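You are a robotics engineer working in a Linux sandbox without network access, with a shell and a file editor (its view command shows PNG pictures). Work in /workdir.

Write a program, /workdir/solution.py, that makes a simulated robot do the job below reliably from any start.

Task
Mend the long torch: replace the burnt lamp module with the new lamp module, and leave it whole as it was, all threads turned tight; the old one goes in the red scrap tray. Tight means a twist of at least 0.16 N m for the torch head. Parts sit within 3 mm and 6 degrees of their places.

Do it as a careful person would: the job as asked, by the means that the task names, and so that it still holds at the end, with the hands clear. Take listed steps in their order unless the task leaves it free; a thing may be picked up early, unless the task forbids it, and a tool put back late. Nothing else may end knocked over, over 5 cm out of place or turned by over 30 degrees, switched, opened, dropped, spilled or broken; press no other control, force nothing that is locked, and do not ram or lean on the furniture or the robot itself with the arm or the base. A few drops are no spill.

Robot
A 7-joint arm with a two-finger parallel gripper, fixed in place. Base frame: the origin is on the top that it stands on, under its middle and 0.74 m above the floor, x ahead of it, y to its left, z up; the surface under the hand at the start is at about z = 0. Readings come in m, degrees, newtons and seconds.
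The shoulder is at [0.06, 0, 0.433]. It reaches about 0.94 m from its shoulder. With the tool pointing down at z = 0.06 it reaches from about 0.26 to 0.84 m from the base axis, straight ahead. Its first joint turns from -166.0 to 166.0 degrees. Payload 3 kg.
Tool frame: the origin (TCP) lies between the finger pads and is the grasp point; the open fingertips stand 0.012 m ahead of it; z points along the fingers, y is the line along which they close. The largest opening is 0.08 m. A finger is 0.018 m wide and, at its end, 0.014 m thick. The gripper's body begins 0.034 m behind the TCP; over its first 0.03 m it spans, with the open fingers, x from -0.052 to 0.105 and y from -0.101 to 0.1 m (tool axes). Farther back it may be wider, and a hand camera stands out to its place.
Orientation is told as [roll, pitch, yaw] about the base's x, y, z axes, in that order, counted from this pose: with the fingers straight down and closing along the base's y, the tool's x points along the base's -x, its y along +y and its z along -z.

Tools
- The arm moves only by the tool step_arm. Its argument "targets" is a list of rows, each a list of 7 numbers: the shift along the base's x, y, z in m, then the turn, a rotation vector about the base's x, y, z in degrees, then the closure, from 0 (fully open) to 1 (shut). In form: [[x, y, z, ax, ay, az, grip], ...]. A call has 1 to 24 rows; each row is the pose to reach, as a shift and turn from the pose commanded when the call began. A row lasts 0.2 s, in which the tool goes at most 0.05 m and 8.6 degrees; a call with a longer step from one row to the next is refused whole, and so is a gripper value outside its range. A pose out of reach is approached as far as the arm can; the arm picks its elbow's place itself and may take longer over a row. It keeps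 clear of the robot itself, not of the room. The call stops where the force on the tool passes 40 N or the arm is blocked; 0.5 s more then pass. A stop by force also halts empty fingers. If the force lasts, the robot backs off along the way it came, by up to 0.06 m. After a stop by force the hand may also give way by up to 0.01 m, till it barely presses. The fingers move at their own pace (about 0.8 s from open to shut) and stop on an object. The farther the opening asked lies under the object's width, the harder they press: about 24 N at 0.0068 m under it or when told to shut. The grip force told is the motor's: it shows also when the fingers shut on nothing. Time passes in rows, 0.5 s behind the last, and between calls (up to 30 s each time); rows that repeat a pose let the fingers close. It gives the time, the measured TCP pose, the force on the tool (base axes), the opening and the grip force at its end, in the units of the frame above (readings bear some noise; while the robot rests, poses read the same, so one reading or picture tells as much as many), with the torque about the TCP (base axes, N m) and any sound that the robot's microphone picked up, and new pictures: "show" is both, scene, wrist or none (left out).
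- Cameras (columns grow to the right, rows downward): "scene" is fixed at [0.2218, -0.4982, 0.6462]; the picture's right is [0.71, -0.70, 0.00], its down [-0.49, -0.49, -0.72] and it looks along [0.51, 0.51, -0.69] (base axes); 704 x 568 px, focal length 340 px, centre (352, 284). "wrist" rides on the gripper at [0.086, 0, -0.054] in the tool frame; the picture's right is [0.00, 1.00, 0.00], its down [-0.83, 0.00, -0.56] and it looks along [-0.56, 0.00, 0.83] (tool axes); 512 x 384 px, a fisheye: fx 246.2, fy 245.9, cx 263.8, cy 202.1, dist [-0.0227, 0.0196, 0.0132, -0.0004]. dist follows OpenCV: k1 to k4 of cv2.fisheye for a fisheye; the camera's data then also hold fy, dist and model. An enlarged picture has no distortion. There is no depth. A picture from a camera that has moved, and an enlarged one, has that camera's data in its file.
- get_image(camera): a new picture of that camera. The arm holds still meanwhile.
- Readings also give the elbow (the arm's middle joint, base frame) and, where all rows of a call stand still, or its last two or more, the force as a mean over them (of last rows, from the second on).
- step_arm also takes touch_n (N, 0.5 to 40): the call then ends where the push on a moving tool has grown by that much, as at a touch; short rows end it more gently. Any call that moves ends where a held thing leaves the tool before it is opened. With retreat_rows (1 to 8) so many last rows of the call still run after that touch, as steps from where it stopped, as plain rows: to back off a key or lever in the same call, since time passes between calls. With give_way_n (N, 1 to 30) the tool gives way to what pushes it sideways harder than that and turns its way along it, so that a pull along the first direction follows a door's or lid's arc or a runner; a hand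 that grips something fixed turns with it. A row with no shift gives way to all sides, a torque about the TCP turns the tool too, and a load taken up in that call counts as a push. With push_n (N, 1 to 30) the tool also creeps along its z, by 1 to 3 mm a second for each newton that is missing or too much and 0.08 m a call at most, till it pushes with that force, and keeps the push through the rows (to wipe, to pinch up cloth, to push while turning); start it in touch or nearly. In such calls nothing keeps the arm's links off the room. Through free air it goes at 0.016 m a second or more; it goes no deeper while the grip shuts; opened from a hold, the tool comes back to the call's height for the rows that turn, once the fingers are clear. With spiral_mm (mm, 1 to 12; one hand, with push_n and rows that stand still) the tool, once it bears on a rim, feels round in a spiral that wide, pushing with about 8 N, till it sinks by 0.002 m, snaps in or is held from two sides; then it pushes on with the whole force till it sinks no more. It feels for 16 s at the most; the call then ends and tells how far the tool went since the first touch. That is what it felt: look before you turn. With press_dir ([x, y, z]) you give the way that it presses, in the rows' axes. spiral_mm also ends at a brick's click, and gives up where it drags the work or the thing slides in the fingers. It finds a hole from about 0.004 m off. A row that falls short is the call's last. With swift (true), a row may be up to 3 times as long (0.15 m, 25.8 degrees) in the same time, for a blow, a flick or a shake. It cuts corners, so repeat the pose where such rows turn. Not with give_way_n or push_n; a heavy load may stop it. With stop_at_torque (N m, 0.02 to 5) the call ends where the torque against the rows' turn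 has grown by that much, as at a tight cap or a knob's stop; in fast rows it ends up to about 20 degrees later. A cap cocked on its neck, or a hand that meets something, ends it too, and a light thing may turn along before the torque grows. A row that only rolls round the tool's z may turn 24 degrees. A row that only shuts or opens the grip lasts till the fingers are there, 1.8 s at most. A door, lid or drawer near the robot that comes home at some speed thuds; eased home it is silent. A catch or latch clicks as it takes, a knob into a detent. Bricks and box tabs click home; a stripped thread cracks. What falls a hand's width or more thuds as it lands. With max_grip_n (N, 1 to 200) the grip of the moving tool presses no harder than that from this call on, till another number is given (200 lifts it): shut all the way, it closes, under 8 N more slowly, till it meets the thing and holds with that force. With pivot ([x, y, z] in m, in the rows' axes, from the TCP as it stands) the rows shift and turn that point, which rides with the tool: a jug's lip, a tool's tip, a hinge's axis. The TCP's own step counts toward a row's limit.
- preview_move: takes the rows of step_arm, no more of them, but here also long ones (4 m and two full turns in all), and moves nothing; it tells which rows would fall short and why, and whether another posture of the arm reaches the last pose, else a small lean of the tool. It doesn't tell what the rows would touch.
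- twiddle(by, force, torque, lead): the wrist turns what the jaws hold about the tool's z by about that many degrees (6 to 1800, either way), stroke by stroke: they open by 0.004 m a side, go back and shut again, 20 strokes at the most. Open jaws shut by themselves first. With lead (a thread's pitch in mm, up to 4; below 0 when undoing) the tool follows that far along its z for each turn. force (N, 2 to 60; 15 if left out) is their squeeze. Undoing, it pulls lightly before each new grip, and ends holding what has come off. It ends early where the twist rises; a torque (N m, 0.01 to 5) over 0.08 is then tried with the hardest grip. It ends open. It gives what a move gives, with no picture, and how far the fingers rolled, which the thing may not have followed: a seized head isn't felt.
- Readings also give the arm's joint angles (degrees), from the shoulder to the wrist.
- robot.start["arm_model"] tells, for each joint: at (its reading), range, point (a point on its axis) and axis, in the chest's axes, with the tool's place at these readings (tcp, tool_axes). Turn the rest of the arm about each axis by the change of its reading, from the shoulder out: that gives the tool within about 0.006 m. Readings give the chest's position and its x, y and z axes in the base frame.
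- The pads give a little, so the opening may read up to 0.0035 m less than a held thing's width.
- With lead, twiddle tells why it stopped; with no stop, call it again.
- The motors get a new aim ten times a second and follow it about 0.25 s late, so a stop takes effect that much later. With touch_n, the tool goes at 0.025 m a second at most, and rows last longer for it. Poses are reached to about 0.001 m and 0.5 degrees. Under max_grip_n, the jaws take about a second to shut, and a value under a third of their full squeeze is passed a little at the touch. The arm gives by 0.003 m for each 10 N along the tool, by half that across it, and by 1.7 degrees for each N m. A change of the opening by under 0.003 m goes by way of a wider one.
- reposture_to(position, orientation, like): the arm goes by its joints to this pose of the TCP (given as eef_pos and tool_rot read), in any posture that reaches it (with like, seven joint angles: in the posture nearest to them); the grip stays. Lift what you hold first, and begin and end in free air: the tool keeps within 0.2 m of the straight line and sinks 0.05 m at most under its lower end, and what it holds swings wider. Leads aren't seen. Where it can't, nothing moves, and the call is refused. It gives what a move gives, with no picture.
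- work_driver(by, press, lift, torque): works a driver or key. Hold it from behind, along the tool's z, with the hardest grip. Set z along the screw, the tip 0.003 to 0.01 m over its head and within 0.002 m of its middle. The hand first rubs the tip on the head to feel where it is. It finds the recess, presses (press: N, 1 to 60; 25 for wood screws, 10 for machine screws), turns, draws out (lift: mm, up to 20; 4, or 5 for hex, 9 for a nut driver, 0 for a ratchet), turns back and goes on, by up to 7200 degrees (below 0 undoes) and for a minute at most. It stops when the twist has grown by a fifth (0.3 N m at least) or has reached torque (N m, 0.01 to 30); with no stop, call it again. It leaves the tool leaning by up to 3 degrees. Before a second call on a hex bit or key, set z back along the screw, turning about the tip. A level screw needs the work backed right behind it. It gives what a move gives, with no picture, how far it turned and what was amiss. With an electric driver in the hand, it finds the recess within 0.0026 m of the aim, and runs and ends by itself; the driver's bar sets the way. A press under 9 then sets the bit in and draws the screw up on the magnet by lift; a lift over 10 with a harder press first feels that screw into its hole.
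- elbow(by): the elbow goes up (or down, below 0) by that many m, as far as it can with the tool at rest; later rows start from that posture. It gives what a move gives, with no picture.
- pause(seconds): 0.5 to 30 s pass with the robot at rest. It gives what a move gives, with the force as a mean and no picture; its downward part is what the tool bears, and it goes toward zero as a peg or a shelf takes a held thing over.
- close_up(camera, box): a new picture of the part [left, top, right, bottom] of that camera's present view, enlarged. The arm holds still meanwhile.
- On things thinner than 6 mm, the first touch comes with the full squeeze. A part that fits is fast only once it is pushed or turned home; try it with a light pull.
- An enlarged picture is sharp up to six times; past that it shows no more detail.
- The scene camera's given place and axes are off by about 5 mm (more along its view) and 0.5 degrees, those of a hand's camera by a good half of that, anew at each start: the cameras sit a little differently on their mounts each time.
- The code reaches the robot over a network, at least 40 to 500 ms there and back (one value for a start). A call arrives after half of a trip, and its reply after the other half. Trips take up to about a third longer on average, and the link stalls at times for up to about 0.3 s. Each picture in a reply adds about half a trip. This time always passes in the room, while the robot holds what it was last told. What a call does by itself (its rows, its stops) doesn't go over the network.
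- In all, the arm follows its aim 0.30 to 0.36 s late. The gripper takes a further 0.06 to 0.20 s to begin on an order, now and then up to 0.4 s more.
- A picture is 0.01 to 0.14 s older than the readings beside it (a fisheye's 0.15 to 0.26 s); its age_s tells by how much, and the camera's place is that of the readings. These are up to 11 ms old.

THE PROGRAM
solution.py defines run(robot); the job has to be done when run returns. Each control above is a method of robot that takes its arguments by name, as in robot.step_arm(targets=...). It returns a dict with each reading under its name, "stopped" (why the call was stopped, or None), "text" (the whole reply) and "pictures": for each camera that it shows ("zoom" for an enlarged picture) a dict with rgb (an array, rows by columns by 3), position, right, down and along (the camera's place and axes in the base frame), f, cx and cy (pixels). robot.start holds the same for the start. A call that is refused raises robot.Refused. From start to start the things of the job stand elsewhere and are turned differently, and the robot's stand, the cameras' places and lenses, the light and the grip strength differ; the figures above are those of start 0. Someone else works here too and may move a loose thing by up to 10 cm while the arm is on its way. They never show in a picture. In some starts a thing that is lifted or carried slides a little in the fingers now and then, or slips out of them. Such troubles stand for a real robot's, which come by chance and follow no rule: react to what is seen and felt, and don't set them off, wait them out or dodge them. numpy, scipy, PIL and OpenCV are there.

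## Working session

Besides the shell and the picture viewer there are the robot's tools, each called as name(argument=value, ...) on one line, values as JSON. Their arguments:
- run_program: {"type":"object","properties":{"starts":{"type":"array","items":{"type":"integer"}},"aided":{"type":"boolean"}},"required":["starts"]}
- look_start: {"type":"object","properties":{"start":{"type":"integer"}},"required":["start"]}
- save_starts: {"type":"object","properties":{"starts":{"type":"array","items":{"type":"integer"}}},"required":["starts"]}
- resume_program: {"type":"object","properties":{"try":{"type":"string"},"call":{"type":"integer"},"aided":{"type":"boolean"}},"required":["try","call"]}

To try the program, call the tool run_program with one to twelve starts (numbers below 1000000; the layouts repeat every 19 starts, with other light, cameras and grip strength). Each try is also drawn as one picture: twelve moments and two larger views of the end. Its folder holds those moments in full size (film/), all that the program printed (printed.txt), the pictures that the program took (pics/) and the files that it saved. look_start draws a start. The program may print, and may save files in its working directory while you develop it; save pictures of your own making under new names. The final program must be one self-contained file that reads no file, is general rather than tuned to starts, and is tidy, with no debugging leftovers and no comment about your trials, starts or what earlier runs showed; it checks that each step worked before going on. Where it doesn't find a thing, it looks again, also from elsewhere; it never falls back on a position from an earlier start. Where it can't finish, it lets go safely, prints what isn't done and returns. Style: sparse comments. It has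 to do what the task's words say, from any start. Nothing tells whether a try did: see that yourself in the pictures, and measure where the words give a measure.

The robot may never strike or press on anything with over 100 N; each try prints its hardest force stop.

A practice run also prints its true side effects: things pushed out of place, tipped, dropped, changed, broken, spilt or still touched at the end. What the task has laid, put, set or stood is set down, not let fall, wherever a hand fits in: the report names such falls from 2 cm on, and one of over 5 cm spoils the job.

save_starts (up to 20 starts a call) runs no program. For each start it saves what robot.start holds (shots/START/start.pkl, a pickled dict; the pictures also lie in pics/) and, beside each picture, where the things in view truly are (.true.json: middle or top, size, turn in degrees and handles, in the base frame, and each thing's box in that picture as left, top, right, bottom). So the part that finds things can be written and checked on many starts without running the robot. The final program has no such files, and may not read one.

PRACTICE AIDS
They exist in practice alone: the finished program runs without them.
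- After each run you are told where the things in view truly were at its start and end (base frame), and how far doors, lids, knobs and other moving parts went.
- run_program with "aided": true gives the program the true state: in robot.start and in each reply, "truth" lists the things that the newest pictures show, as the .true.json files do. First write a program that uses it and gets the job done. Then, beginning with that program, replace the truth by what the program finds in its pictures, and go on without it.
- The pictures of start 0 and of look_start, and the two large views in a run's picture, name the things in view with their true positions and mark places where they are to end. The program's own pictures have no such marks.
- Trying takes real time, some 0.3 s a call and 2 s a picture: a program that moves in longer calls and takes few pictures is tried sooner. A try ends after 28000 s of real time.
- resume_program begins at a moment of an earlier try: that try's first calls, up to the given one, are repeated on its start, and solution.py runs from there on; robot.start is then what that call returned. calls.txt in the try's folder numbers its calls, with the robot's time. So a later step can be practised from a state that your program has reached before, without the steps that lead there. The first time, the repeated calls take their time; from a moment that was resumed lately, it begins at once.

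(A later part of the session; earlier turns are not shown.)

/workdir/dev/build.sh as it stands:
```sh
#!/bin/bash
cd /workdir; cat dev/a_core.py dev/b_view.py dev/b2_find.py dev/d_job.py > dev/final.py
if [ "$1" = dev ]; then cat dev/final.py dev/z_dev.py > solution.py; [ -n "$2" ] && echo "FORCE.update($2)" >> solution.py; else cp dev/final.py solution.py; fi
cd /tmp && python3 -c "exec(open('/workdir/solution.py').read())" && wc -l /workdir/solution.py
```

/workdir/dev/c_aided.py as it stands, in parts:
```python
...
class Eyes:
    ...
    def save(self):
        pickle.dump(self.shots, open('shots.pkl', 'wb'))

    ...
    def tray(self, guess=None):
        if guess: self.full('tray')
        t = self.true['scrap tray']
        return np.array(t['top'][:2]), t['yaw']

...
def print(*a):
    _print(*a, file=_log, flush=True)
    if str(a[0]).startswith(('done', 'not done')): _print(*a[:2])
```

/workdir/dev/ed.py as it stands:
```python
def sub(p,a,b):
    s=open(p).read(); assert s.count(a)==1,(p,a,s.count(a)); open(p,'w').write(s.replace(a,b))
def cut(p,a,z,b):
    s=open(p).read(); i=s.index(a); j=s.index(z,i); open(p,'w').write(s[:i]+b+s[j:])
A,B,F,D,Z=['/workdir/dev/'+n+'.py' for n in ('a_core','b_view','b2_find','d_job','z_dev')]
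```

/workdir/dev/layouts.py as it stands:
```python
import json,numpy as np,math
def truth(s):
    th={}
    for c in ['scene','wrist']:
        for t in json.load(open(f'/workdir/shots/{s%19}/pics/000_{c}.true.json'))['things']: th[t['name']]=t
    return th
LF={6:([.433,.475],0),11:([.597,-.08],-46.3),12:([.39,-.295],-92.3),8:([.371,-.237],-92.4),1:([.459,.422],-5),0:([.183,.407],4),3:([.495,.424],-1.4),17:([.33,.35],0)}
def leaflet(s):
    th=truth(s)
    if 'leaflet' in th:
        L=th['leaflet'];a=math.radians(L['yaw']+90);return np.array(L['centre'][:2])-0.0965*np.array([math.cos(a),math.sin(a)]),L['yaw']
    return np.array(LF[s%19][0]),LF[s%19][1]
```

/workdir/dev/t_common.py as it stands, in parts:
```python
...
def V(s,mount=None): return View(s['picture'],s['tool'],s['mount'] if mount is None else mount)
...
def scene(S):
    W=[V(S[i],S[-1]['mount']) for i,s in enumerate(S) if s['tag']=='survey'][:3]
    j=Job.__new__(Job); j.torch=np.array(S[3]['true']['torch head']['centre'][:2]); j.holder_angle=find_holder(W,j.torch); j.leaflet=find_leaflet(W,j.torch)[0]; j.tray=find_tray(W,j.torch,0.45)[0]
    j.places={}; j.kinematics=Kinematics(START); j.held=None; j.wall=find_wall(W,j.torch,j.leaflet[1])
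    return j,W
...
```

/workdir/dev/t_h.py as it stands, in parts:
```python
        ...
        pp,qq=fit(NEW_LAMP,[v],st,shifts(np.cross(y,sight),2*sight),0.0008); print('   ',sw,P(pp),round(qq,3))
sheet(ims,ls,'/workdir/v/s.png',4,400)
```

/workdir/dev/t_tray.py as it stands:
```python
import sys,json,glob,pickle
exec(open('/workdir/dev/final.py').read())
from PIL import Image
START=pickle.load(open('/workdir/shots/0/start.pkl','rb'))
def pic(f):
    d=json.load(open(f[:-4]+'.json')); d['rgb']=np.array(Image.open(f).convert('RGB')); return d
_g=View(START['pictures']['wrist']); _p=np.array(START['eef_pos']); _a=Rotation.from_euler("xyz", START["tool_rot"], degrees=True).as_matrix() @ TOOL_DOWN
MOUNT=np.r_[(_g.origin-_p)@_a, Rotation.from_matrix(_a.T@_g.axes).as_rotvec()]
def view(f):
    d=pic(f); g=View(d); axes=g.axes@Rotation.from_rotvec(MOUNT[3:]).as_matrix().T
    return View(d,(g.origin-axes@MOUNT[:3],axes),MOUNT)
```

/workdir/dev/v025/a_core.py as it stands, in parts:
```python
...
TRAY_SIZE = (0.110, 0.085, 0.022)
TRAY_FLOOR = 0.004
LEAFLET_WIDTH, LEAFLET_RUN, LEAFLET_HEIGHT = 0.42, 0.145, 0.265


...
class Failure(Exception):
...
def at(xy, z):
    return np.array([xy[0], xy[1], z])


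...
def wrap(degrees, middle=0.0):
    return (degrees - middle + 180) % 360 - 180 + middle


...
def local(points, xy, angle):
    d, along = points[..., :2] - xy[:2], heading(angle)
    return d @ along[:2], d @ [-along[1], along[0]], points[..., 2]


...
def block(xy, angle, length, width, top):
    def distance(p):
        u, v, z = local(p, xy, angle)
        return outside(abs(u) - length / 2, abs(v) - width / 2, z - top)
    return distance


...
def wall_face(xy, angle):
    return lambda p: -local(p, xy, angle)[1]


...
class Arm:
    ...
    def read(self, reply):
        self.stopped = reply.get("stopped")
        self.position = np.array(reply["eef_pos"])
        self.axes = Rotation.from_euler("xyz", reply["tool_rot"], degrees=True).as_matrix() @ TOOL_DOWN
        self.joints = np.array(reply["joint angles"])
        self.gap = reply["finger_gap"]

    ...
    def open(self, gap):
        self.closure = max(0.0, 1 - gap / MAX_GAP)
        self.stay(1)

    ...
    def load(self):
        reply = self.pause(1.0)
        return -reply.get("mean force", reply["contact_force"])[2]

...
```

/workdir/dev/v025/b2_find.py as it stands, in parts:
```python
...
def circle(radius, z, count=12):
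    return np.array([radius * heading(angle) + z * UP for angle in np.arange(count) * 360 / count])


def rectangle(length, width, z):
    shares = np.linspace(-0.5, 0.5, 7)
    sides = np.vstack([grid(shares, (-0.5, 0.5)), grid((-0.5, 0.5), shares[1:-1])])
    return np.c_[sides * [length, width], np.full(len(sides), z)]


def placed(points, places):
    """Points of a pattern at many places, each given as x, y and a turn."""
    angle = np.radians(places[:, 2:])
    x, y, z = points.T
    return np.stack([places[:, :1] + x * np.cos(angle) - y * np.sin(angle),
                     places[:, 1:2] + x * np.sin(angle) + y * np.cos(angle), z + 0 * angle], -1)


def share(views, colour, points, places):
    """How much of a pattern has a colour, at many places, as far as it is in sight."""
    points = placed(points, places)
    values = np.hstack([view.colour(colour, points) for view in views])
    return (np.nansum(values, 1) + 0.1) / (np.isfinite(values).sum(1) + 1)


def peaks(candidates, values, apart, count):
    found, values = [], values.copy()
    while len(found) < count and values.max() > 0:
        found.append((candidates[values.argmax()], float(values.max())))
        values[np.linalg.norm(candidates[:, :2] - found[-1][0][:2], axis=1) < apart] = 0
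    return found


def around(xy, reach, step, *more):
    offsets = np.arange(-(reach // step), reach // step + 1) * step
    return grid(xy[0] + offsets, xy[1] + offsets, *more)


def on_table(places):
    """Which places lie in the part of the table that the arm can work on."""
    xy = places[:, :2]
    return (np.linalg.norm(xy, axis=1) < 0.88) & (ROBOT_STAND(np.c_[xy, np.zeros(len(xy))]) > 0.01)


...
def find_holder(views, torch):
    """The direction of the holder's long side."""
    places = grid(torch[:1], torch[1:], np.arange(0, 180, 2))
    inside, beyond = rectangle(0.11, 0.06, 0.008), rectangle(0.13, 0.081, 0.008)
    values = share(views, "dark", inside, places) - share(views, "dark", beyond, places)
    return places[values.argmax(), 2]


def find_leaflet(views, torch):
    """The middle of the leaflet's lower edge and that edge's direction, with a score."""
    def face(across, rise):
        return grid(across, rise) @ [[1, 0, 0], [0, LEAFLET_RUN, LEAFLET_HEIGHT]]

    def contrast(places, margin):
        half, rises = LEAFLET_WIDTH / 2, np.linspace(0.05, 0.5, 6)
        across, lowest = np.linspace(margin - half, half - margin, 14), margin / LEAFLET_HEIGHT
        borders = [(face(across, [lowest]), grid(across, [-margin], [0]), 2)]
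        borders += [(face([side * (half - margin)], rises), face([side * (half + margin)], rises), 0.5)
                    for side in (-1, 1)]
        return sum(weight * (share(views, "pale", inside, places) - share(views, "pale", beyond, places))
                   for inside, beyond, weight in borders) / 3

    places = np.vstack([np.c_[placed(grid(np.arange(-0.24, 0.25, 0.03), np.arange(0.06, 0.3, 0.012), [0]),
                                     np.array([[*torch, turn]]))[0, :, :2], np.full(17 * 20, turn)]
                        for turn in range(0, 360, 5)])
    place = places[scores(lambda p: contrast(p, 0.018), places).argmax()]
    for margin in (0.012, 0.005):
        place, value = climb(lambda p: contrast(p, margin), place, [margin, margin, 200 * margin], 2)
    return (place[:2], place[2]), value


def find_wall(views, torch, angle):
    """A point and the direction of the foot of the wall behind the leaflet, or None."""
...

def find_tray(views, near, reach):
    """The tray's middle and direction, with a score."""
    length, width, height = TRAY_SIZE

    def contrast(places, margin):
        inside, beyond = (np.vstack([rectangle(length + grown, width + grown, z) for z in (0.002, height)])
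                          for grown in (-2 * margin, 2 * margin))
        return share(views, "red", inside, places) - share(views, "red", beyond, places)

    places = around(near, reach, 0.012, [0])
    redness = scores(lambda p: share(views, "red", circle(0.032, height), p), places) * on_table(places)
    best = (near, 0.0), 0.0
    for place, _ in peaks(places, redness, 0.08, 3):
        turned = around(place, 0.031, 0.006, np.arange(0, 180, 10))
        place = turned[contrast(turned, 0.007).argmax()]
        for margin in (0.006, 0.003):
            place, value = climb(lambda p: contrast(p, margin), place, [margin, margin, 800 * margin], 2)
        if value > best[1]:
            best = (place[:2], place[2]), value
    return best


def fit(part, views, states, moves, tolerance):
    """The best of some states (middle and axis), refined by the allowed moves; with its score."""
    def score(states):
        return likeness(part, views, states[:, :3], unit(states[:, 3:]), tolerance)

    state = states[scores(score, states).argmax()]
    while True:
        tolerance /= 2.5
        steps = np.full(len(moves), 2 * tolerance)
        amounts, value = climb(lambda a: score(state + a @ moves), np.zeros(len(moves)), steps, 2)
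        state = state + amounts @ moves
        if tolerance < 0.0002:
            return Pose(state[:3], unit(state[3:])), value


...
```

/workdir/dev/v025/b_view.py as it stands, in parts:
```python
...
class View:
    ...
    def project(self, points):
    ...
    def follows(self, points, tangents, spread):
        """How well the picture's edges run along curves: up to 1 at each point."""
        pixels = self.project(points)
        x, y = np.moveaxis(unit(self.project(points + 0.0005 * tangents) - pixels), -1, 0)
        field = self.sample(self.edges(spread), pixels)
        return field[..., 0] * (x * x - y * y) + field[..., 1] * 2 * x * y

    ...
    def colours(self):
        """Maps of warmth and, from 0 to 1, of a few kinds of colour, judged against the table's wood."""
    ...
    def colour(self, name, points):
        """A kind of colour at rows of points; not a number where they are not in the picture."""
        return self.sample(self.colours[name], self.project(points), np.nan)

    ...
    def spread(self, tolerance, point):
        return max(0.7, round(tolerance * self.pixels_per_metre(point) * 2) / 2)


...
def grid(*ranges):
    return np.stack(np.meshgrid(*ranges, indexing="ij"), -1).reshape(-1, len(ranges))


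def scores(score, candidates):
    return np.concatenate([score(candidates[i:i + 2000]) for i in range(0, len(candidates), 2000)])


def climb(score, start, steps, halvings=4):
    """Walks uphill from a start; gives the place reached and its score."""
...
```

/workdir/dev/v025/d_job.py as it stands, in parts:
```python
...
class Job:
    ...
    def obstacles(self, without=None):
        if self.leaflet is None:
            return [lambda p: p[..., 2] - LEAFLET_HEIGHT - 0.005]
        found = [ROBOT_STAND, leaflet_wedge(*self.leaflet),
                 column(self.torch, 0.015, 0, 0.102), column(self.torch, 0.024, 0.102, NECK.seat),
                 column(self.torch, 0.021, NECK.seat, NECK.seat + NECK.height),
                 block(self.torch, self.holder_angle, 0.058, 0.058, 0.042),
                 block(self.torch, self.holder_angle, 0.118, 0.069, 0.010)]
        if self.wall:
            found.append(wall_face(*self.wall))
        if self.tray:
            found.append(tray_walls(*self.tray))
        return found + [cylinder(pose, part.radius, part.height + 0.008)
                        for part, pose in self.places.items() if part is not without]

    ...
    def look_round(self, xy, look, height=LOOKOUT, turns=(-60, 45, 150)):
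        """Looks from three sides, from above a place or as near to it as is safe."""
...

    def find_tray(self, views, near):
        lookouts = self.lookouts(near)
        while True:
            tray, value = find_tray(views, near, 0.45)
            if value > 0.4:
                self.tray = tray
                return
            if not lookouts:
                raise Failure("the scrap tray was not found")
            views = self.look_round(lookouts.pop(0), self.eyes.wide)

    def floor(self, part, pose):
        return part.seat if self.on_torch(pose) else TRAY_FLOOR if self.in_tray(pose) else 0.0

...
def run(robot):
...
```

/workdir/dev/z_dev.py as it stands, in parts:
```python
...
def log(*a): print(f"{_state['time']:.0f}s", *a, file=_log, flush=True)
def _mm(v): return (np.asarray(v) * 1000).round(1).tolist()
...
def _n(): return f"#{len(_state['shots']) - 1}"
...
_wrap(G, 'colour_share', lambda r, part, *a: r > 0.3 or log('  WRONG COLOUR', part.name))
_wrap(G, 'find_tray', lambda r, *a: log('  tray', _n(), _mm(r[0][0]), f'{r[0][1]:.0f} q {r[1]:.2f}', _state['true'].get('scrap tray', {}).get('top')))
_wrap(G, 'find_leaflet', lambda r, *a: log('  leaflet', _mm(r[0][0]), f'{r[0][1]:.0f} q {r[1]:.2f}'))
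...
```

```bash
cd /workdir && python3 - <<'E'
import pickle
R=pickle.load(open('/tmp/tray.pkl','rb'))
print([(r[0],r[1],round(float(r[2]),3),round(r[3],2),round(float(r[4]),2)) for r in sorted([r for r in R if r[2]>0.035],key=lambda r:-r[4])[:14]])
E
cat > /tmp/e.py <<'E'
exec(open('/workdir/dev/ed.py').read())
cut(F,'def find_tray(','def fit(part','''def find_tray(views, near, reach):
    """The tray's middle and direction, or None; most of its floor has to be seen red."""
    length, width, height = TRAY_SIZE
    floor = grid(np.linspace(-0.4, 0.4, 6) * length, np.linspace(-0.4, 0.4, 5) * width, [height / 2])

    def filled(places):
        return np.nan_to_num([view.colour("red", placed(floor, places)) for view in views]).max(0).mean(1)

    def contrast(places, margin):
        inside, beyond = (np.vstack([rectangle(length + grown, width + grown, z) for z in (0.002, height)])
                          for grown in (-2 * margin, 2 * margin))
        return share(views, "red", inside, places) - share(views, "red", beyond, places)

    places = around(near, reach, 0.012, [0])
    best, best_value = None, 0.25
    for place, _ in peaks(places, scores(filled, places) * on_table(places), 0.08, 3):
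        turned = around(place, 0.043, 0.006, np.arange(0, 180, 10))
        place = turned[contrast(turned, 0.007).argmax()]
        for margin in (0.006, 0.003):
            place, value = climb(lambda p: contrast(p, margin), place, [margin, margin, 800 * margin], 2)
        if value > best_value and filled(place[None])[0] > 0.6:
            best, best_value = (place[:2], place[2]), value
    return best


''')
cut(D,'    def find_tray(self','    def floor(self','''    def find_tray(self, views, near):
        lookouts = self.lookouts(near)
        while not (tray := find_tray(views, near, 0.45)):
            if not lookouts:
                raise Failure("the scrap tray was not found")
            views = self.look_round(lookouts.pop(0), self.eyes.wide)
        self.tray = tray

''')
sub(Z,"""log('  tray', _n(), _mm(r[0][0]), f'{r[0][1]:.0f} q {r[1]:.2f}', _state""","""log('  tray', _n(), r and (_mm(r[0]), f'{r[1]:.0f}'), _state""")
E
python3 /tmp/e.py && dev/build.sh && sed -i 's/j.tray=find_tray(W,j.torch,0.45)\[0\]/j.tray=find_tray(W,j.torch,0.45)/' dev/t_common.py && cat > dev/t_aud.py <<'E'
exec(open('/workdir/dev/t_tray.py').read()); exec(open('/workdir/dev/layouts.py').read())
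import multiprocessing as mp
cv2.setNumThreads(1)
def one(run):
    s=int(run.split('start')[1]); th=truth(s); T=np.array(th['torch head']['centre'][:2]); Y=np.array(th['scrap tray']['top'][:2])
    vs=[view(f) for f in sorted(glob.glob(run+'/pics/*_wrist.png'))[1:]]
    high=[v for v in vs if abs(v.tool[0][2]-0.33)<0.005]
    out=dict(run=run[-12:],layout=s%19,tray=[])
    groups=[('survey',high[:3],T)]+[('look',high[i:i+3],Y) for i in range(3,min(len(high)-2,9),3)]+[('close',[v],Y) for v in vs if v.tool[0][2]<0.15 and np.linalg.norm(v.tool[0][:2]-Y)<0.04][:1]
    for kind,g,near in groups:
        t=find_tray(g,near,0.45); out['tray'].append((kind,t and round(float(np.linalg.norm(t[0]-Y)),3),t and round(float(wrap(2*(t[1]-th['scrap tray']['yaw']))/2))))
    W=high[:3]; L,v=find_leaflet(W,T); l=leaflet(s); u,w,_=local(at(L[0],0),np.array(l[0]),l[1])
    out['leaflet']=(round(float(u),3),round(float(w),3),round(float(wrap(L[1]-l[1]))),round(v,2))
    wall=find_wall(W,T,L[1]); out['wall']=wall and (round(float(wall_face(*wall)(at(T,0))),3),round(float(wall[1])))
    out['holder']=round(float(wrap(2*(find_holder(W,T)-th['torch head']['yaw']))/2))
    return out
runs=[r for r in sorted(glob.glob('/workdir/runs/0*_start*')) if int(r.split('/')[-1][:3])>=14 and len(glob.glob(r+'/pics/*_wrist.png'))>5]
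with mp.Pool(2) as p: R=p.map(one,runs)
for r in sorted(R,key=lambda r:r['layout']): print(r['layout'],r['run'],'L',r['leaflet'],'W',r['wall'],'H',r['holder'],[t for t in r['tray'] if t[1] is None or t[1]>0.008 or abs(t[2])>5])
E
time python3 dev/t_aud.py
```

```text
[('022_start138', 'close', 0.037, 0.37, 0.79), ('018_start113', 'close', 0.036, 0.34, 0.75), ('25_start3013', 'look', 0.037, 0.25, 0.74), ('022_start143', 'close', 0.036, 0.19, 0.69), ('020_start122', 'survey', 0.035, 0.32, 0.67), ('014_start105', 'survey', 0.049, 0.2, 0.67), ('019_start122', 'survey', 0.035, 0.32, 0.67), ('25_start3002', 'survey', 0.04, 0.23, 0.67), ('022_start138', 'look', 0.04, 0.24, 0.67), ('25_start3013', 'look', 0.038, 0.23, 0.67), ('022_start140', 'close', 0.039, 0.21, 0.66), ('25_start3009', 'survey', 0.046, 0.19, 0.66), ('25_start3005', 'survey', 0.036, 0.27, 0.65), ('022_start140', 'look', 0.047, 0.18, 0.65)]
1534 /workdir/solution.py
0 018_start114 L (-0.013, -0.017, 2, 0.57) W (0.37, 1) H -2 []
0 021_start133 L (-0.012, -0.016, 2, 0.72) W (0.365, 1) H 0 []
0 25_start3002 L (-0.015, -0.017, 2, 0.72) W (0.36, 1) H 0 []
1 018_start115 L (-0.018, -0.013, -1, 0.9) W (0.36, 358) H 0 []
1 019_start115 L (-0.018, -0.013, -1, 0.89) W (0.37, 359) H 0 []
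1 021_start134 L (-0.015, -0.013, 0, 0.76) W (0.37, 358) H -2 []
1 022_start134 L (-0.015, -0.013, 0, 0.78) W (0.37, 358) H -6 []
1 25_start3003 L (-0.021, -0.012, 0, 0.79) W (0.37, 359) H 0 []
2 018_start116 L (0.001, 0.001, 0, 0.93) W (0.37, 360) H -2 []
2 25_start3004 L (-0.0, -0.001, -1, 0.81) W (0.37, 360) H 0 []
3 018_start117 L (0.003, -0.004, -1, 0.79) W (0.385, 2) H -2 []
3 021_start136 L (0.003, -0.003, 0, 0.84) W (0.39, 2) H 2 []
3 25_start3005 L (0.002, -0.004, -1, 0.85) W (0.385, 2) H 2 []
4 018_start118 L (0.003, 0.004, 0, 0.58) W (0.375, 315) H 9 []
4 022_start137 L (-0.0, 0.004, 0, 0.71) W (0.38, 316) H 3 []
4 024_start137 L (0.0, 0.003, 1, 0.7) W (0.38, 316) H 3 []
4 25_start3006 L (-0.007, 0.004, 1, 0.64) W (0.375, 316) H 1 []
5 018_start119 L (-0.004, -0.0, -1, 0.93) W (0.375, 45) H -1 [('close', 0.015, 89)]
5 18_start2000 L (0.003, -0.002, 0, 0.67) W (0.375, 44) H 5 []
5 022_start138 L (-0.005, 0.005, 0, 0.8) W (0.38, 45) H 1 [('look', 0.017, -2), ('look', 0.017, -4), ('close', 0.012, -2)]
5 25_start3007 L (-0.002, 0.001, -1, 0.9) W (0.375, 45) H -3 []
6 014_start101 L (-0.003, -0.004, -1, 0.64) W (0.38, 360) H 2 [('survey', 0.009, 0)]
6 18_start2001 L (-0.006, -0.005, -1, 0.83) W (0.375, 0) H 0 []
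6 019_start120 L (-0.009, -0.006, -1, 0.92) W (0.36, -1) H -2 [('survey', 0.012, -1), ('look', 0.015, -1), ('look', 0.012, -1)]
6 19_start2001 L (-0.005, -0.005, 0, 0.84) W (0.38, 0) H 0 []
6 20_start2001 L (-0.006, -0.005, -1, 0.85) W (0.375, 0) H 2 []
6 022_start139 L (-0.005, -0.006, -1, 0.89) W (0.37, -1) H -4 [('look', 0.009, 1)]
6 024_start139 L (-0.007, -0.007, -1, 0.89) W (0.37, 0) H -4 []
6 25_start3008 L (-0.003, -0.005, -1, 0.67) W (0.38, 0) H 0 []
7 014_start102 L (-0.002, 0.001, -1, 0.81) W (0.38, 315) H -3 []
7 18_start2002 L (-0.004, 0.003, -1, 0.76) W (0.38, 315) H 1 []
7 019_start121 L (-0.004, 0.002, 0, 0.73) W (0.36, 314) H -5 []
7 020_start121 L (-0.004, 0.001, 0, 0.73) W (0.365, 314) H -5 []
7 022_start140 L (-0.003, 0.005, -1, 0.69) W (0.385, 316) H 3 []
7 024_start140 L (-0.002, 0.005, -1, 0.69) W (0.385, 316) H 5 []
7 25_start3009 L (0.001, 0.001, -1, 0.87) W (0.37, 315) H -3 []
8 014_start103 L (0.002, 0.0, -1, 0.84) W (0.38, 271) H -4 []
8 18_start2003 L (-0.004, -0.001, 0, 0.7) W (0.375, 270) H 0 []
8 019_start122 L (0.002, -0.0, -1, 0.85) W (0.37, 271) H -2 []
8 020_start122 L (0.003, -0.0, -1, 0.87) W (0.37, 271) H -2 []
8 022_start141 L (0.0, 0.001, -1, 0.8) W (0.37, 271) H 6 []
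8 25_start3010 L (0.001, 0.002, 0, 0.77) W (0.375, 270) H 0 []
9 014_start104 L (-0.009, 0.006, 0, 0.69) W (0.385, 0) H 2 []
9 18_start2004 L (-0.006, 0.004, 0, 0.65) W (0.375, 0) H 0 []
9 019_start123 L (-0.006, 0.005, -1, 0.54) W (0.375, 1) H 8 []
9 022_start142 L (-0.0, 0.002, 0, 0.66) W (0.38, 0) H 0 []
9 25_start3011 L (0.002, 0.002, 0, 0.78) W (0.375, 0) H 0 []
10 014_start105 L (0.006, 0.001, 0, 0.66) W (0.375, 359) H -18 [('survey', 0.01, -1)]
10 019_start124 L (0.003, -0.001, 0, 0.66) W (0.38, 359) H 4 []
10 020_start124 L (0.003, -0.0, 0, 0.66) W (0.375, 359) H 4 [('look', 0.012, -2), ('look', 0.013, -2)]
10 022_start143 L (-0.0, 0.002, 0, 0.93) W (0.375, 360) H 0 [('look', 0.008, 7)]
10 024_start143 L (-0.0, 0.002, 0, 0.91) W (0.375, 360) H 2 []
10 25_start3012 L (0.006, -0.003, 0, 0.7) W (0.38, 360) H -34 []
11 014_start106 L (-0.027, 0.001, -2, 0.85) W (0.375, 316) H 7 []
11 019_start125 L (-0.026, 0.002, -2, 0.76) W (0.36, 313) H 1 []
11 25_start3013 L (-0.025, 0.005, -2, 0.81) W (0.39, 317) H 3 []
12 014_start107 L (0.01, 0.012, 0, 0.7) W (0.38, 270) H 8 []
12 019_start126 L (0.018, 0.012, 1, 0.56) W (0.35, 266) H 10 []
12 020_start126 L (0.019, 0.012, 1, 0.56) W (0.35, 266) H 12 [('look', 0.027, -4)]
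13 014_start108 L (-0.0, 0.002, -1, 0.86) W (0.41, 4) H 4 []
13 019_start127 L (0.003, 0.002, -1, 0.72) W (0.41, 3) H 0 [('look', 0.015, 5), ('look', 0.017, 4), ('close', None, None)]
13 020_start127 L (0.004, 0.004, -1, 0.73) W (0.425, 6) H -4 []
13 021_start127 L (0.004, 0.003, -1, 0.72) W (0.41, 3) H -4 []
14 014_start109 L (-0.001, 0.001, -2, 0.59) W (0.38, 0) H 6 []
15 014_start110 L (-0.002, 0.001, 0, 0.76) W (0.365, 1) H 2 []
15 019_start129 L (0.007, 0.006, -1, 0.65) W (0.38, -1) H -2 []
15 020_start129 L (-0.001, 0.007, 0, 0.66) W (0.45, 9) H 0 []
16 014_start111 L (0.002, 0.0, 0, 0.8) W (0.375, 270) H 2 []
17 014_start112 L (0.009, 0.004, 3, 0.84) W (0.38, 1) H -4 []
18 018_start113 L (0.006, -0.001, 1, 0.65) W (0.375, 0) H 14 []
18 019_start132 L (0.003, 0.002, 1, 0.82) W (0.375, 0) H 4 []
real	2m28.176s
user	4m10.530s
sys	0m36.136s
```

```bash
cd /workdir && cat > /tmp/t.py <<'E'
exec(open('/workdir/dev/t_tray.py').read()); exec(open('/workdir/dev/layouts.py').read())
ims=[]
def outline(v,im,pts,col):
    for u in v.project(pts): cv2.circle(im,(int(u[0]),int(u[1])),2,col,-1)
for run in ('025_start3012','014_start105'):
    s=int(run.split('start')[1]); th=truth(s); T=np.array(th['torch head']['centre'][:2])
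    vs=[view(f) for f in sorted(glob.glob(f'/workdir/runs/{run}/pics/*_wrist.png'))[1:]]
    high=[v for v in vs if abs(v.tool[0][2]-0.33)<0.005][:3]
    a=find_holder(high,T)
    for v in high:
        im=v.rgb.astype(np.uint8).copy(); outline(v,im,placed(rectangle(0.11,0.06,0.008),np.array([[*T,a]]))[0],(0,255,255))
        ims.append(np.vstack([im,np.repeat((np.nan_to_num(v.colours['dark'],nan=0.3)*255).astype(np.uint8)[...,None],3,2)[:280]]))
for run in ('018_start119','019_start127'):
    s=int(run.split('start')[1]); th=truth(s); Y=np.array(th['scrap tray']['top'][:2])
    vs=[view(f) for f in sorted(glob.glob(f'/workdir/runs/{run}/pics/*_wrist.png'))[1:]]
    v=[v for v in vs if v.tool[0][2]<0.15 and np.linalg.norm(v.tool[0][:2]-Y)<0.04][0]
    t=find_tray([v],Y,0.45); im=v.rgb.astype(np.uint8).copy()
    if t: outline(v,im,placed(rectangle(0.11,0.085,0.022),np.array([[*t[0],t[1]]]))[0],(0,255,255))
    outline(v,im,placed(rectangle(0.11,0.085,0.022),np.array([[*Y,th['scrap tray']['yaw']]]))[0],(0,255,0))
    ims.append(np.vstack([im,np.repeat((np.nan_to_num(v.colours['red'],nan=0.3)*255).astype(np.uint8)[...,None],3,2)[:280]]))
Image.fromarray(np.vstack([np.hstack(ims[:4]),np.hstack(ims[4:])])).save('/workdir/v/s.png')
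E
python3 /tmp/t.py
```

```text
(no output)
```

View /workdir/v/s.png

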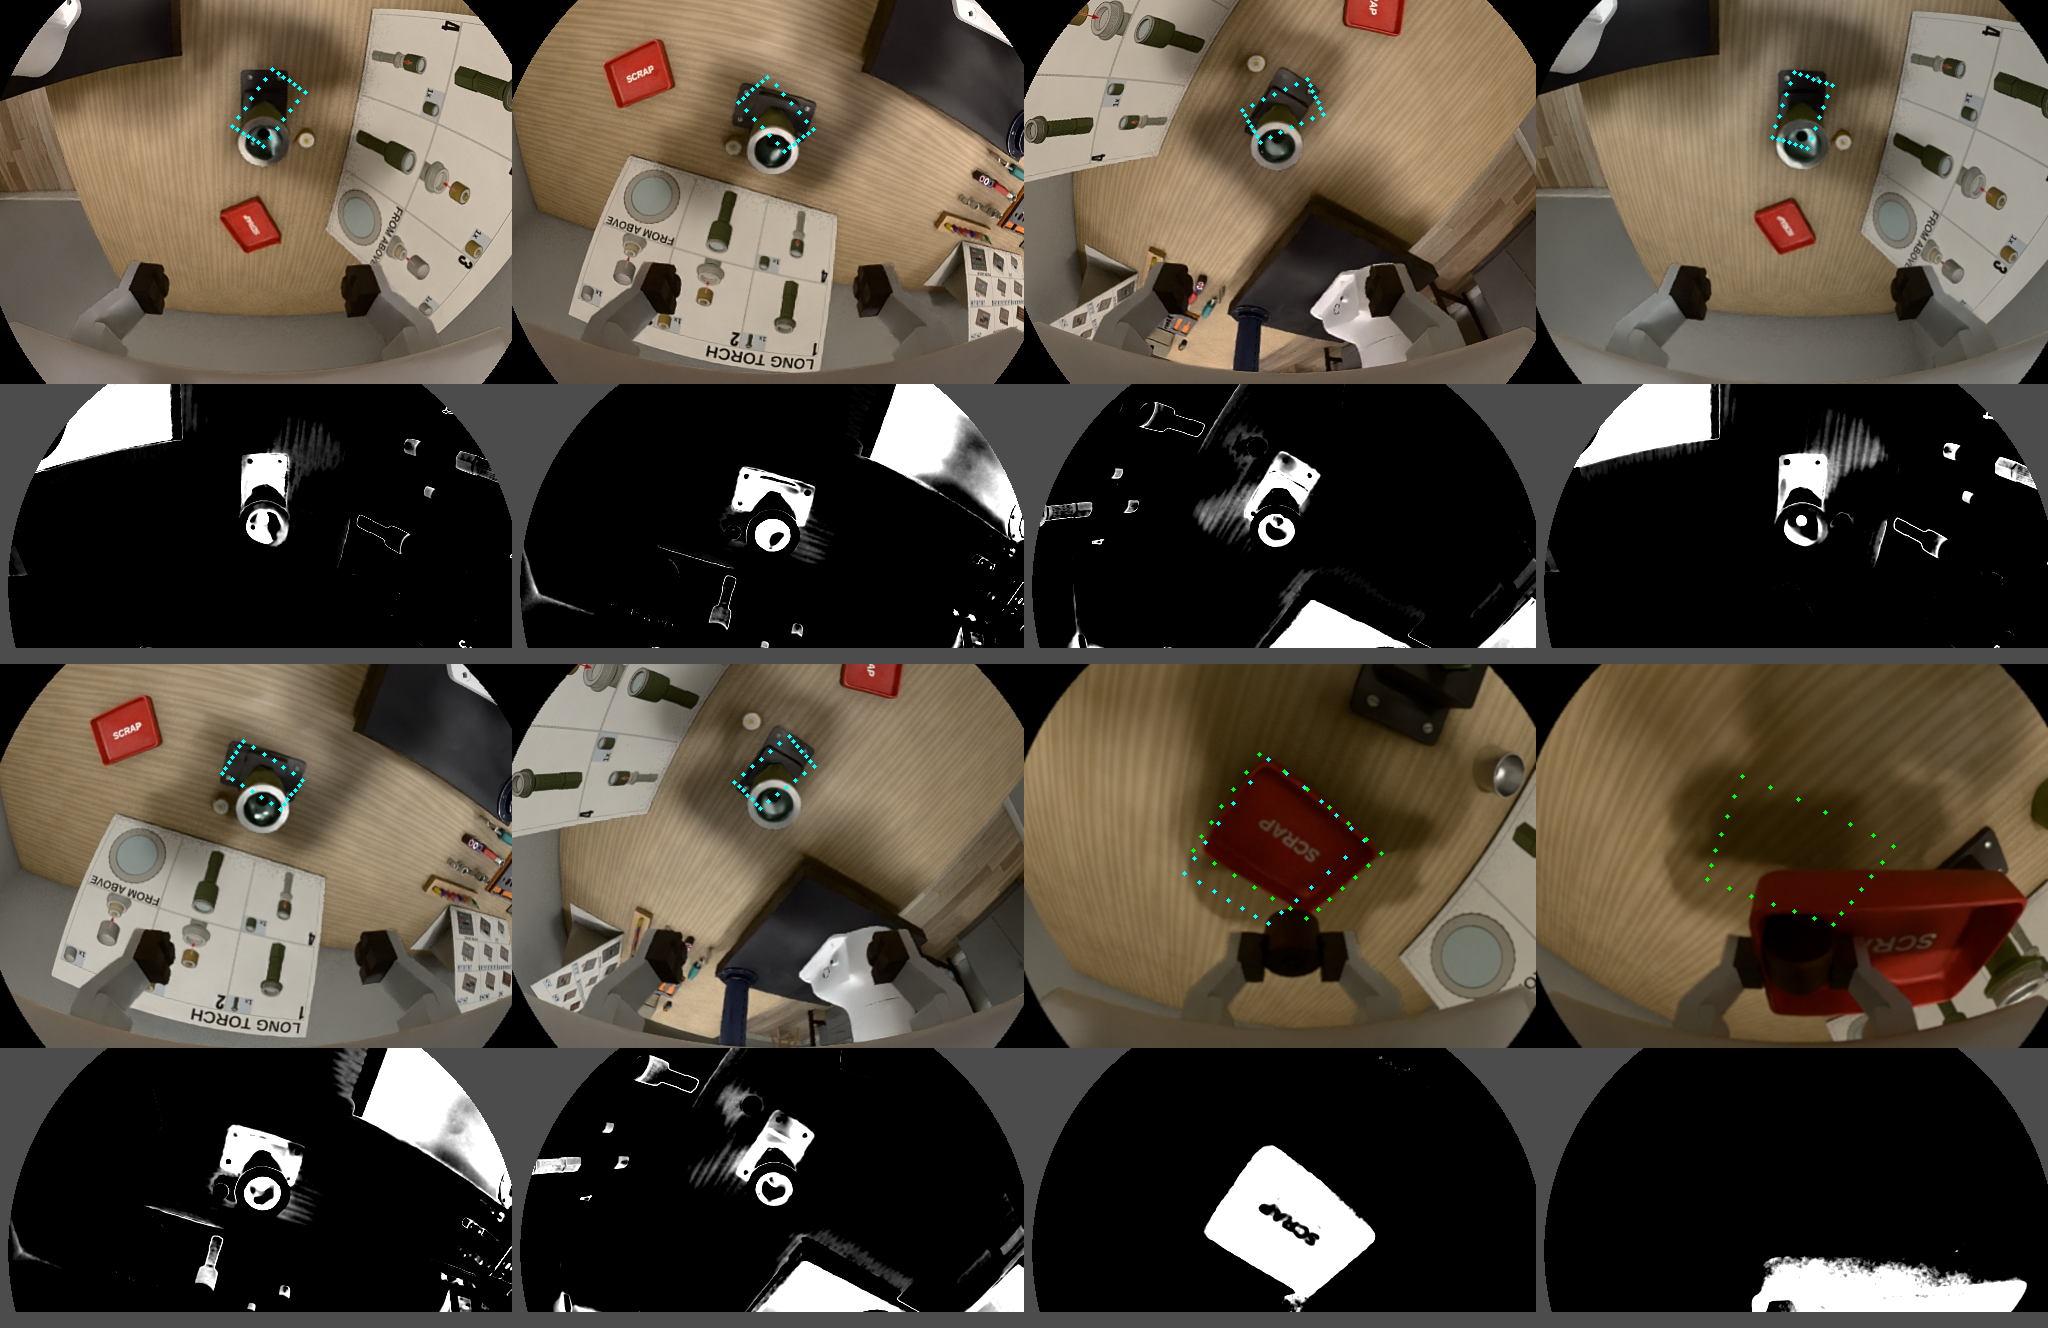

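```bash
cd /workdir && python3 - <<'E'
import json
for t in json.load(open('/workdir/shots/7/pics/000_scene.true.json'))['things']:
    if 'tray' in t['name']: print(t)
E
cat > /tmp/t.py <<'E'
exec(open('/workdir/dev/t_tray.py').read()); exec(open('/workdir/dev/layouts.py').read())
import multiprocessing as mp
cv2.setNumThreads(1)
def outlined(views,length,width,z,places,tol):
    shares=np.linspace(-0.45,0.45,10)
    long,short=grid(shares*length,(-width/2,width/2),[z]),grid((-length/2,length/2),shares[::2]*width+0.05*width,[z])
    pts=np.vstack([long,short]); ahead=pts+np.vstack([np.tile([1,0,0],(len(long),1)),np.tile([0,1,0],(len(short),1))])
    p=placed(pts,places); t=placed(ahead,places)-p
    return sum(v.follows(p,t,v.spread(tol,p.mean((0,1)))).mean(1) for v in views)/len(views)
def one(run):
    s=int(run.split('start')[1]); th=truth(s); T=np.array(th['torch head']['centre'][:2]); yaw=th['torch head']['yaw']
    vs=[view(f) for f in sorted(glob.glob(run+'/pics/*_wrist.png'))[1:6]]
    W=[v for v in vs if abs(v.tool[0][2]-0.33)<0.005][:3]
    places=grid(T[:1],T[1:],np.arange(0,180,2))
    old=share(W,"dark",rectangle(0.11, 0.06, 0.008),places)-share(W,"dark",rectangle(0.13, 0.081, 0.008),places)
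    out=[]
    for L,Wd,tol in ((0.118,0.069,0.003),(0.118,0.069,0.005),(0.114,0.066,0.004)):
        e=outlined(W,L,Wd,0.006,places,tol)
        out+= [wrap(2*(places[v.argmax(),2]-yaw))/2 for v in (e,e+old)]
    return [wrap(2*(places[old.argmax(),2]-yaw))/2]+out
runs=[r for r in sorted(glob.glob('/workdir/runs/0*_start*')) if int(r.split('/')[-1][:3])>=14 and len(glob.glob(r+'/pics/*_wrist.png'))>5]
with mp.Pool(2) as p: R=abs(np.array(p.map(one,runs)))
print(R.mean(0).round(1)); print(np.sort(R,0)[-6:])
E
time python3 /tmp/t.py
```

```text
{'name': 'scrap tray', 'top': [0.488, -0.234, 0.004], 'size': [0.104, 0.079], 'yaw': -37.0}multiprocessing.pool.RemoteTraceback: 
"""
Traceback (most recent call last):
  File "/tmp/t.py", line 15, in one
    old=share(W,"dark",rectangle(0.11, 0.06, 0.008),places)-share(W,"dark",rectangle(0.13, 0.081, 0.008),places)
        ~~~~~^^^^^^^^^^^^^^^^^^^^^^^^^^^^^^^^^^^^^^^^^^^^^^
  File "<string>", line 529, in share
ValueError: need at least one array to concatenate
"""

The above exception was the direct cause of the following exception:

Traceback (most recent call last):
  File "/tmp/t.py", line 22, in <module>
    with mp.Pool(2) as p: R=abs(np.array(p.map(one,runs)))
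                                         ~~~~~^^^^^^^^^^
ValueError: need at least one array to concatenate

real	0m29.247s
user	0m42.192s
sys	0m9.794s
```

```bash
cd /workdir && sed -i "s/_wrist.png'))\[1:6\]/_wrist.png'))[1:12]/; s/    places=grid(T\[:1\],T\[1:\],np.arange(0,180,2))/    if len(W)<3: print(run,len(W)); return [0]*7\n&/" /tmp/t.py && time python3 /tmp/t.py
```

```text
[3.5 1.2 1.3 0.8 1.3 0.9 1.3]
[[ 9.  3.  4.  2.  4.  2.  4.]
 [10.  4.  4.  3.  4.  3.  4.]
 [12.  4.  5.  3.  5.  3.  5.]
 [14.  5.  5.  4.  5.  4.  5.]
 [18.  6.  6.  4.  6.  4.  6.]
 [34.  6.  8.  4.  8.  6.  8.]]
real	0m35.528s
user	0m55.240s
sys	0m12.221s
```

```bash
cd /workdir && cat > /tmp/e.py <<'E'
exec(open('/workdir/dev/ed.py').read())
cut(F,'def rectangle(','def placed(','''def rectangle(length, width, z):
    """Points on a level rectangle's sides, and the sides' directions there."""
    long = grid(np.linspace(-0.45, 0.45, 9) * length, (-width / 2, width / 2), [z])
    short = grid((-length / 2, length / 2), np.linspace(-0.4, 0.4, 6) * width, [z])
    return np.vstack([long, short]), np.repeat(np.eye(3)[:2], (len(long), len(short)), 0)


''')
sub(F,'def peaks(','''def outlined(views, curve, places, tolerance):
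    """How well a curve lies on edges, at many places."""
    points = placed(curve[0], places)
    tangents, middle = placed(curve[1], places * [0, 0, 1]), points.mean((0, 1))
    return np.mean([view.follows(points, tangents, view.spread(tolerance, middle)) for view in views], (0, 2))


def peaks(''')
cut(F,'    inside, beyond = rectangle(0.11, 0.06','def find_leaflet','''    return places[outlined(views, rectangle(*HOLDER_PLATE), places, 0.005).argmax(), 2]


''')
sub(A,'TRAY_FLOOR = 0.004\n','TRAY_FLOOR = 0.004\nHOLDER_PLATE = (0.118, 0.069, 0.008)\n')
sub(D,'block(self.torch, self.holder_angle, 0.118, 0.069, 0.010)','block(self.torch, self.holder_angle, *HOLDER_PLATE[:2], 0.01)')
cut(F,'        inside, beyond = (np.vstack([rectangle(length + grown','    places = around(near, reach, 0.012','''        inside, beyond = (rectangle(length + grown, width + grown, height)[0] for grown in (-2 * margin, 2 * margin))
        return (share(views, "red", inside, places) - share(views, "red", beyond, places)
                + outlined(views, rectangle(*TRAY_SIZE), places, margin / 2))

''')
sub(F,'''        place = turned[contrast(turned, 0.007).argmax()]''','''        place = turned[(contrast(turned, 0.007) + filled(turned)).argmax()]''')
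E
python3 /tmp/e.py && dev/build.sh && sed -i "s/^for r in sorted(R.*/for r in sorted(R,key=lambda r:r['layout']):\n    bad=[t for t in r['tray'] if t[1] is None or t[1]>0.006 or abs(t[2])>4]\n    if bad or abs(r['holder'])>3: print(r['layout'],r['run'],'H',r['holder'],bad)\nprint(np.mean([t[1] for r in R for t in r['tray'] if t[1] is not None]))/" dev/t_aud.py && time python3 dev/t_aud.py
```

```text
1541 /workdir/solution.py
0 021_start133 H 0 [('look', 0.007, 1)]
2 018_start116 H 2 [('survey', 0.008, 1)]
2 25_start3004 H 2 [('look', 0.007, 0)]
3 25_start3005 H 0 [('close', 0.007, 0)]
5 18_start2000 H 3 [('close', 0.007, 0)]
5 022_start138 H 1 [('look', 0.015, -1), ('look', 0.014, -3), ('close', 0.014, -2)]
6 019_start120 H 0 [('survey', 0.012, 0), ('look', 0.015, -1), ('look', 0.012, 0)]
6 022_start139 H 0 [('survey', 0.008, -1), ('look', 0.011, 0), ('look', 0.008, 0)]
6 024_start139 H 0 [('survey', 0.008, 0), ('look', 0.011, 1), ('look', 0.007, 0)]
9 019_start123 H 0 [('survey', 0.007, 0), ('look', 0.007, -1), ('close', 0.007, 0)]
10 014_start105 H 2 [('survey', 0.007, 0)]
10 019_start124 H 2 [('survey', 0.013, -1), ('look', 0.012, 0), ('look', 0.013, 1), ('close', 0.007, 0)]
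10 020_start124 H 4 [('survey', 0.013, 0), ('look', 0.007, -2), ('look', 0.007, -2), ('close', 0.01, -2)]
10 022_start143 H 0 [('survey', 0.007, 1), ('look', 0.009, 2)]
10 024_start143 H -2 [('survey', 0.007, 2)]
10 25_start3012 H 4 [('close', 0.007, 0)]
11 014_start106 H 1 [('survey', 0.008, -1)]
12 020_start126 H -2 [('look', 0.027, -5)]
13 019_start127 H 0 [('look', 0.015, 5), ('look', 0.016, 5), ('close', 0.056, 16)]
14 014_start109 H 2 [('survey', 0.007, -1)]
15 014_start110 H 0 [('survey', 0.007, -2), ('close', 0.007, 0)]
18 018_start113 H 4 [('survey', 0.007, -1)]
0.004703349282296651
real	3m19.619s
user	6m1.404s
sys	0m30.809s
```

```bash
cd /workdir && cat > /tmp/t.py <<'E'
exec(open('/workdir/dev/t_common.py').read())
import multiprocessing as mp, os
cv2.setNumThreads(1)
old={}; exec(open('/workdir/dev/final_025.py').read(),old)
def one(run):
    try: S=load(run)
    except Exception: return []
    out=[]; W=[s for s in S if s['tag']=='survey'][:3]
    groups=[('survey',W)]+[('close',[s]) for s in S if s['tag']=='scrap'][:2]
    for kind,g in groups:
        if not g or 'scrap tray' not in g[-1]['true']: continue
        t=g[-1]['true']['scrap tray']; Y=np.array(t['top'][:2]); vs=[V(s,S[-1]['mount']) for s in g]
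        a=find_tray(vs,Y+[0.003,0.005],0.45); b=old['find_tray'](vs,Y+[0.003,0.005],0.45)[0]
        out.append((run,kind,*[x for r in (a,b) for x in ((1000*np.linalg.norm(r[0]-Y),abs(wrap(2*(r[1]-t['yaw']))/2)) if r else (99,99))]))
    return out
runs=[r.split('/')[-2] for r in sorted(glob.glob('/workdir/runs/0*_start*/shots.pkl'))][-60:]
with mp.Pool(2) as p: R=sum(p.map(one,runs),[])
for kind in ('survey','close'):
    r=np.array([x[2:] for x in R if x[1]==kind]); print(kind,len(r),np.median(r,0).round(1)); print(np.sort(r,0)[-5:].round(1))
print([x for x in R if x[2]>7])
E
time python3 /tmp/t.py
```

```text
survey 60 [2.5 0.5 1.6 0.7]
[[5.2 0.8 6.2 2. ]
 [5.8 0.8 6.2 2. ]
 [6.1 1.2 6.6 2.6]
 [6.2 1.6 6.6 3. ]
 [6.6 1.8 7.6 3.6]]
close 51 [2.3 0.6 1.3 0.4]
[[  3.8   1.4   2.9   1.8]
 [  4.3   1.6   3.    2.8]
 [  5.    1.8   5.5   2.8]
 [  5.3   2.  212.4  42.8]
 [ 58.3   9.6 285.2  89.2]]
[('019_start127', 'close', np.float64(58.288613810932304), np.float64(9.600000000000023), np.float64(212.44793479815243), np.float64(89.19999999999999))]
real	1m45.918s
user	3m4.732s
sys	0m12.410s
```

```bash
cd /workdir && cat > /tmp/e.py <<'E'
exec(open('/workdir/dev/ed.py').read())
cut(F,'        inside, beyond = (rectangle(length + grown','    places = around(near, reach, 0.012','''        inside, beyond = (np.vstack([rectangle(length + grown, width + grown, z)[0] for z in (0.002, height)])
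                          for grown in (-2 * margin, 2 * margin))
        return share(views, "red", inside, places) - share(views, "red", beyond, places)

''')
sub(F,'''        place = turned[(contrast(turned, 0.007) + filled(turned)).argmax()]''','''        edges = outlined(views, rectangle(*TRAY_SIZE), turned, 0.004)
        place = turned[(contrast(turned, 0.007) + filled(turned) + edges).argmax()]''')
E
python3 /tmp/e.py && dev/build.sh && python3 /tmp/t.py && python3 dev/t_aud.py
```

```text
1542 /workdir/solution.py
survey 60 [1.5 0.6 1.6 0.7]
[[5.6 1.4 6.2 2. ]
 [5.6 1.6 6.2 2. ]
 [6.  1.8 6.6 2.6]
 [6.2 2.  6.6 3. ]
 [7.6 2.2 7.6 3.6]]
close 51 [1.5 0.6 1.3 0.4]
[[  2.3   1.    2.9   1.8]
 [  2.5   1.    3.    2.8]
 [  2.5   1.8   5.5   2.8]
 [  2.9   1.8 212.4  42.8]
 [ 99.   99.  285.2  89.2]]
[('019_start120', 'survey', np.float64(7.603453162872839), np.float64(0.5999999999999943), np.float64(7.603453162872685), np.float64(1.2000000000000028)), ('019_start127', 'close', 99, 99, np.float64(212.44793479815243), np.float64(89.19999999999999))]
4 018_start118 H 3 [('look', 0.008, 0)]
5 022_start138 H 1 [('look', 0.016, -2), ('look', 0.017, -4), ('close', 0.012, -2)]
6 014_start101 H 2 [('survey', 0.008, -1)]
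6 019_start120 H 0 [('survey', 0.012, 0), ('look', 0.014, -1), ('look', 0.012, -1)]
6 022_start139 H 0 [('survey', 0.008, 0), ('look', 0.008, 1)]
6 024_start139 H 0 [('survey', 0.008, 0), ('look', 0.007, 0)]
9 019_start123 H 0 [('survey', 0.007, 0), ('look', 0.008, -1)]
10 014_start105 H 2 [('survey', 0.01, -1)]
10 019_start124 H 2 [('survey', 0.008, 0), ('look', 0.008, -1), ('look', 0.007, -2)]
10 020_start124 H 4 [('survey', 0.008, 0), ('look', 0.012, -2), ('look', 0.012, -3), ('close', 0.009, -1)]
10 022_start143 H 0 [('look', 0.009, 5)]
10 25_start3012 H 4 []
12 019_start126 H -2 [('survey', 0.007, 0)]
12 020_start126 H -2 [('look', 0.007, 1), ('look', 0.027, -4)]
13 019_start127 H 0 [('look', 0.015, 5), ('look', 0.016, 5), ('close', None, None)]
18 018_start113 H 4 [('survey', 0.007, 1)]
0.00401923076923077
```

```bash
cd /workdir && for s in 3002 3003 3004 3005 3006 3007 3008 3009 3010 3011 3012; do echo -n "$s: "; ls runs/025_start$s/pics | grep png | sed 's/_zoom.png/z/; s/_wrist.png/W/; s/_scene.png/S/' | tr '\n' ' '; echo; done
```

```text
3002: 000S 000W 003W 004z 008W 009z 013W 014z 018W 019z 023z 027z 031z 035z 039z 043z 088z 094W 095z 101z 107z 115z 119W 120z 126z 131z 143W 144z 150z 154z 164z 165z 168z 174z 179z 191z 192z 196z 202z 206z 217z 218z 222z 283z 
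3003: 000S 000W 003W 004z 008W 010z 014W 015z 019W 020z 024z 028z 032z 036z 040z 044z 089z 094W 095z 101z 107z 117z 121W 122z 128z 134z 143W 144z 150z 154z 158z 161z 164z 169z 179z 180z 184z 190z 194z 204z 205z 210z 217z 221z 233z 234z 237z 306z 
3004: 000S 000W 003W 004z 008W 009z 013W 014z 018W 019z 023z 027z 031z 035z 039z 043z 088z 093W 094z 100z 107z 118z 121W 122z 128z 134z 143W 144z 150z 155z 168W 172W 175W 179z 182z 185z 190z 203z 206z 210z 213W 216W 219W 223z 226z 229z 234z 243z 244z 249z 254z 258z 268z 269z 273z 278z 283z 294z 295z 300z 352z 
3005: 000S 000W 003W 004z 008W 009z 013W 014z 018W 019z 023z 027z 031z 035z 039z 043z 088z 094W 095z 101z 107z 117z 121W 122z 128z 133z 145W 146z 152z 157z 161z 164z 167z 172z 183z 184z 188z 194z 198z 208z 209z 212z 218z 222z 232z 233z 237z 302z 
3006: 000S 000W 003W 004z 008W 009z 013W 014z 018W 019z 022z 028z 033z 038z 042z 046z 090z 095W 096z 102z 109z 117z 122W 123z 129z 136z 148W 149z 155z 159z 171z 172z 176z 181z 187z 190z 194z 197z 200W 204W 207W 210z 214z 217W 221z 232z 233z 238z 243z 248z 261z 262z 267z 319z 
3007: 000S 000W 003W 004z 008W 009z 013W 014z 018W 019z 023z 027z 031z 035z 039z 043z 089z 094W 095z 101z 107z 117z 121W 122z 128z 132z 141W 142z 148z 154z 165z 166z 168z 173z 178z 189z 190z 194z 200z 204z 215z 216z 220z 281z 
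3008: 000S 000W 003W 004z 008W 009z 014W 015z 019W 020z 023z 028z 032z 036z 040z 044z 089z 095W 096z 102z 108z 118z 122W 123z 129z 133z 143W 144z 150z 156z 166z 167z 172z 177z 182z 185z 188z 192z 195W 198W 202W 205z 208z 212z 216z 228z 229z 232z 238z 242z 252z 253z 257z 326z 
3009: 000S 000W 003W 005z 009W 010z 014W 015z 019W 020z 024z 028z 032z 036z 040z 044z 089z 094W 095z 101z 107z 120z 124z 127z 132z 142z 146W 147z 152z 158z 167W 168z 174z 178z 190z 191z 196z 201z 206z 218z 219z 221z 226z 231z 243W 246W 249W 252z 256z 259z 263z 275z 277z 280W 281z 287z 290z 293z 297z 301z 313z 314z 316z 380z 
3010: 000S 000W 003W 004z 008W 009z 013W 014z 017W 019z 022z 026z 030z 035z 040z 045z 091z 097W 098z 104z 109z 120z 123W 124z 130z 135z 146W 147z 153z 159z 172z 176z 179z 182W 186W 189W 193z 196z 199z 203z 206z 209z 213z 217z 227z 232W 233z 238z 241z 245z 248z 251z 257z 266z 277W 278z 283z 289z 300z 301z 305z 311z 315z 327z 328z 332z 337z 341z 353z 354z 358z 417z 
3011: 000S 000W 004W 005z 009W 010z 014W 015z 019W 020z 023z 028z 032z 036z 040z 044z 093z 097z 100z 117z 121W 122z 128z 134z 143z 147W 148z 153z 159z 170W 171z 177z 182z 194z 195z 199z 204z 209z 223W 226W 229W 233z 236z 239z 243z 248z 256z 262W 263z 268z 273z 283z 284z 287z 293z 297z 308z 309z 312z 371z 
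3012: 000S 000W 004W 005z 009W 010z 014W 015z 019W 020z 023z 028z 032z 036z 040z 044z 090z 095W 096z 102z 108z 118z 122W 123z 129z 134z 145W 146z 152z 158z 169z 170z 172z 178z 182z 194z 195z 200z 205z 209z 221z 222z 226z 295z 
```

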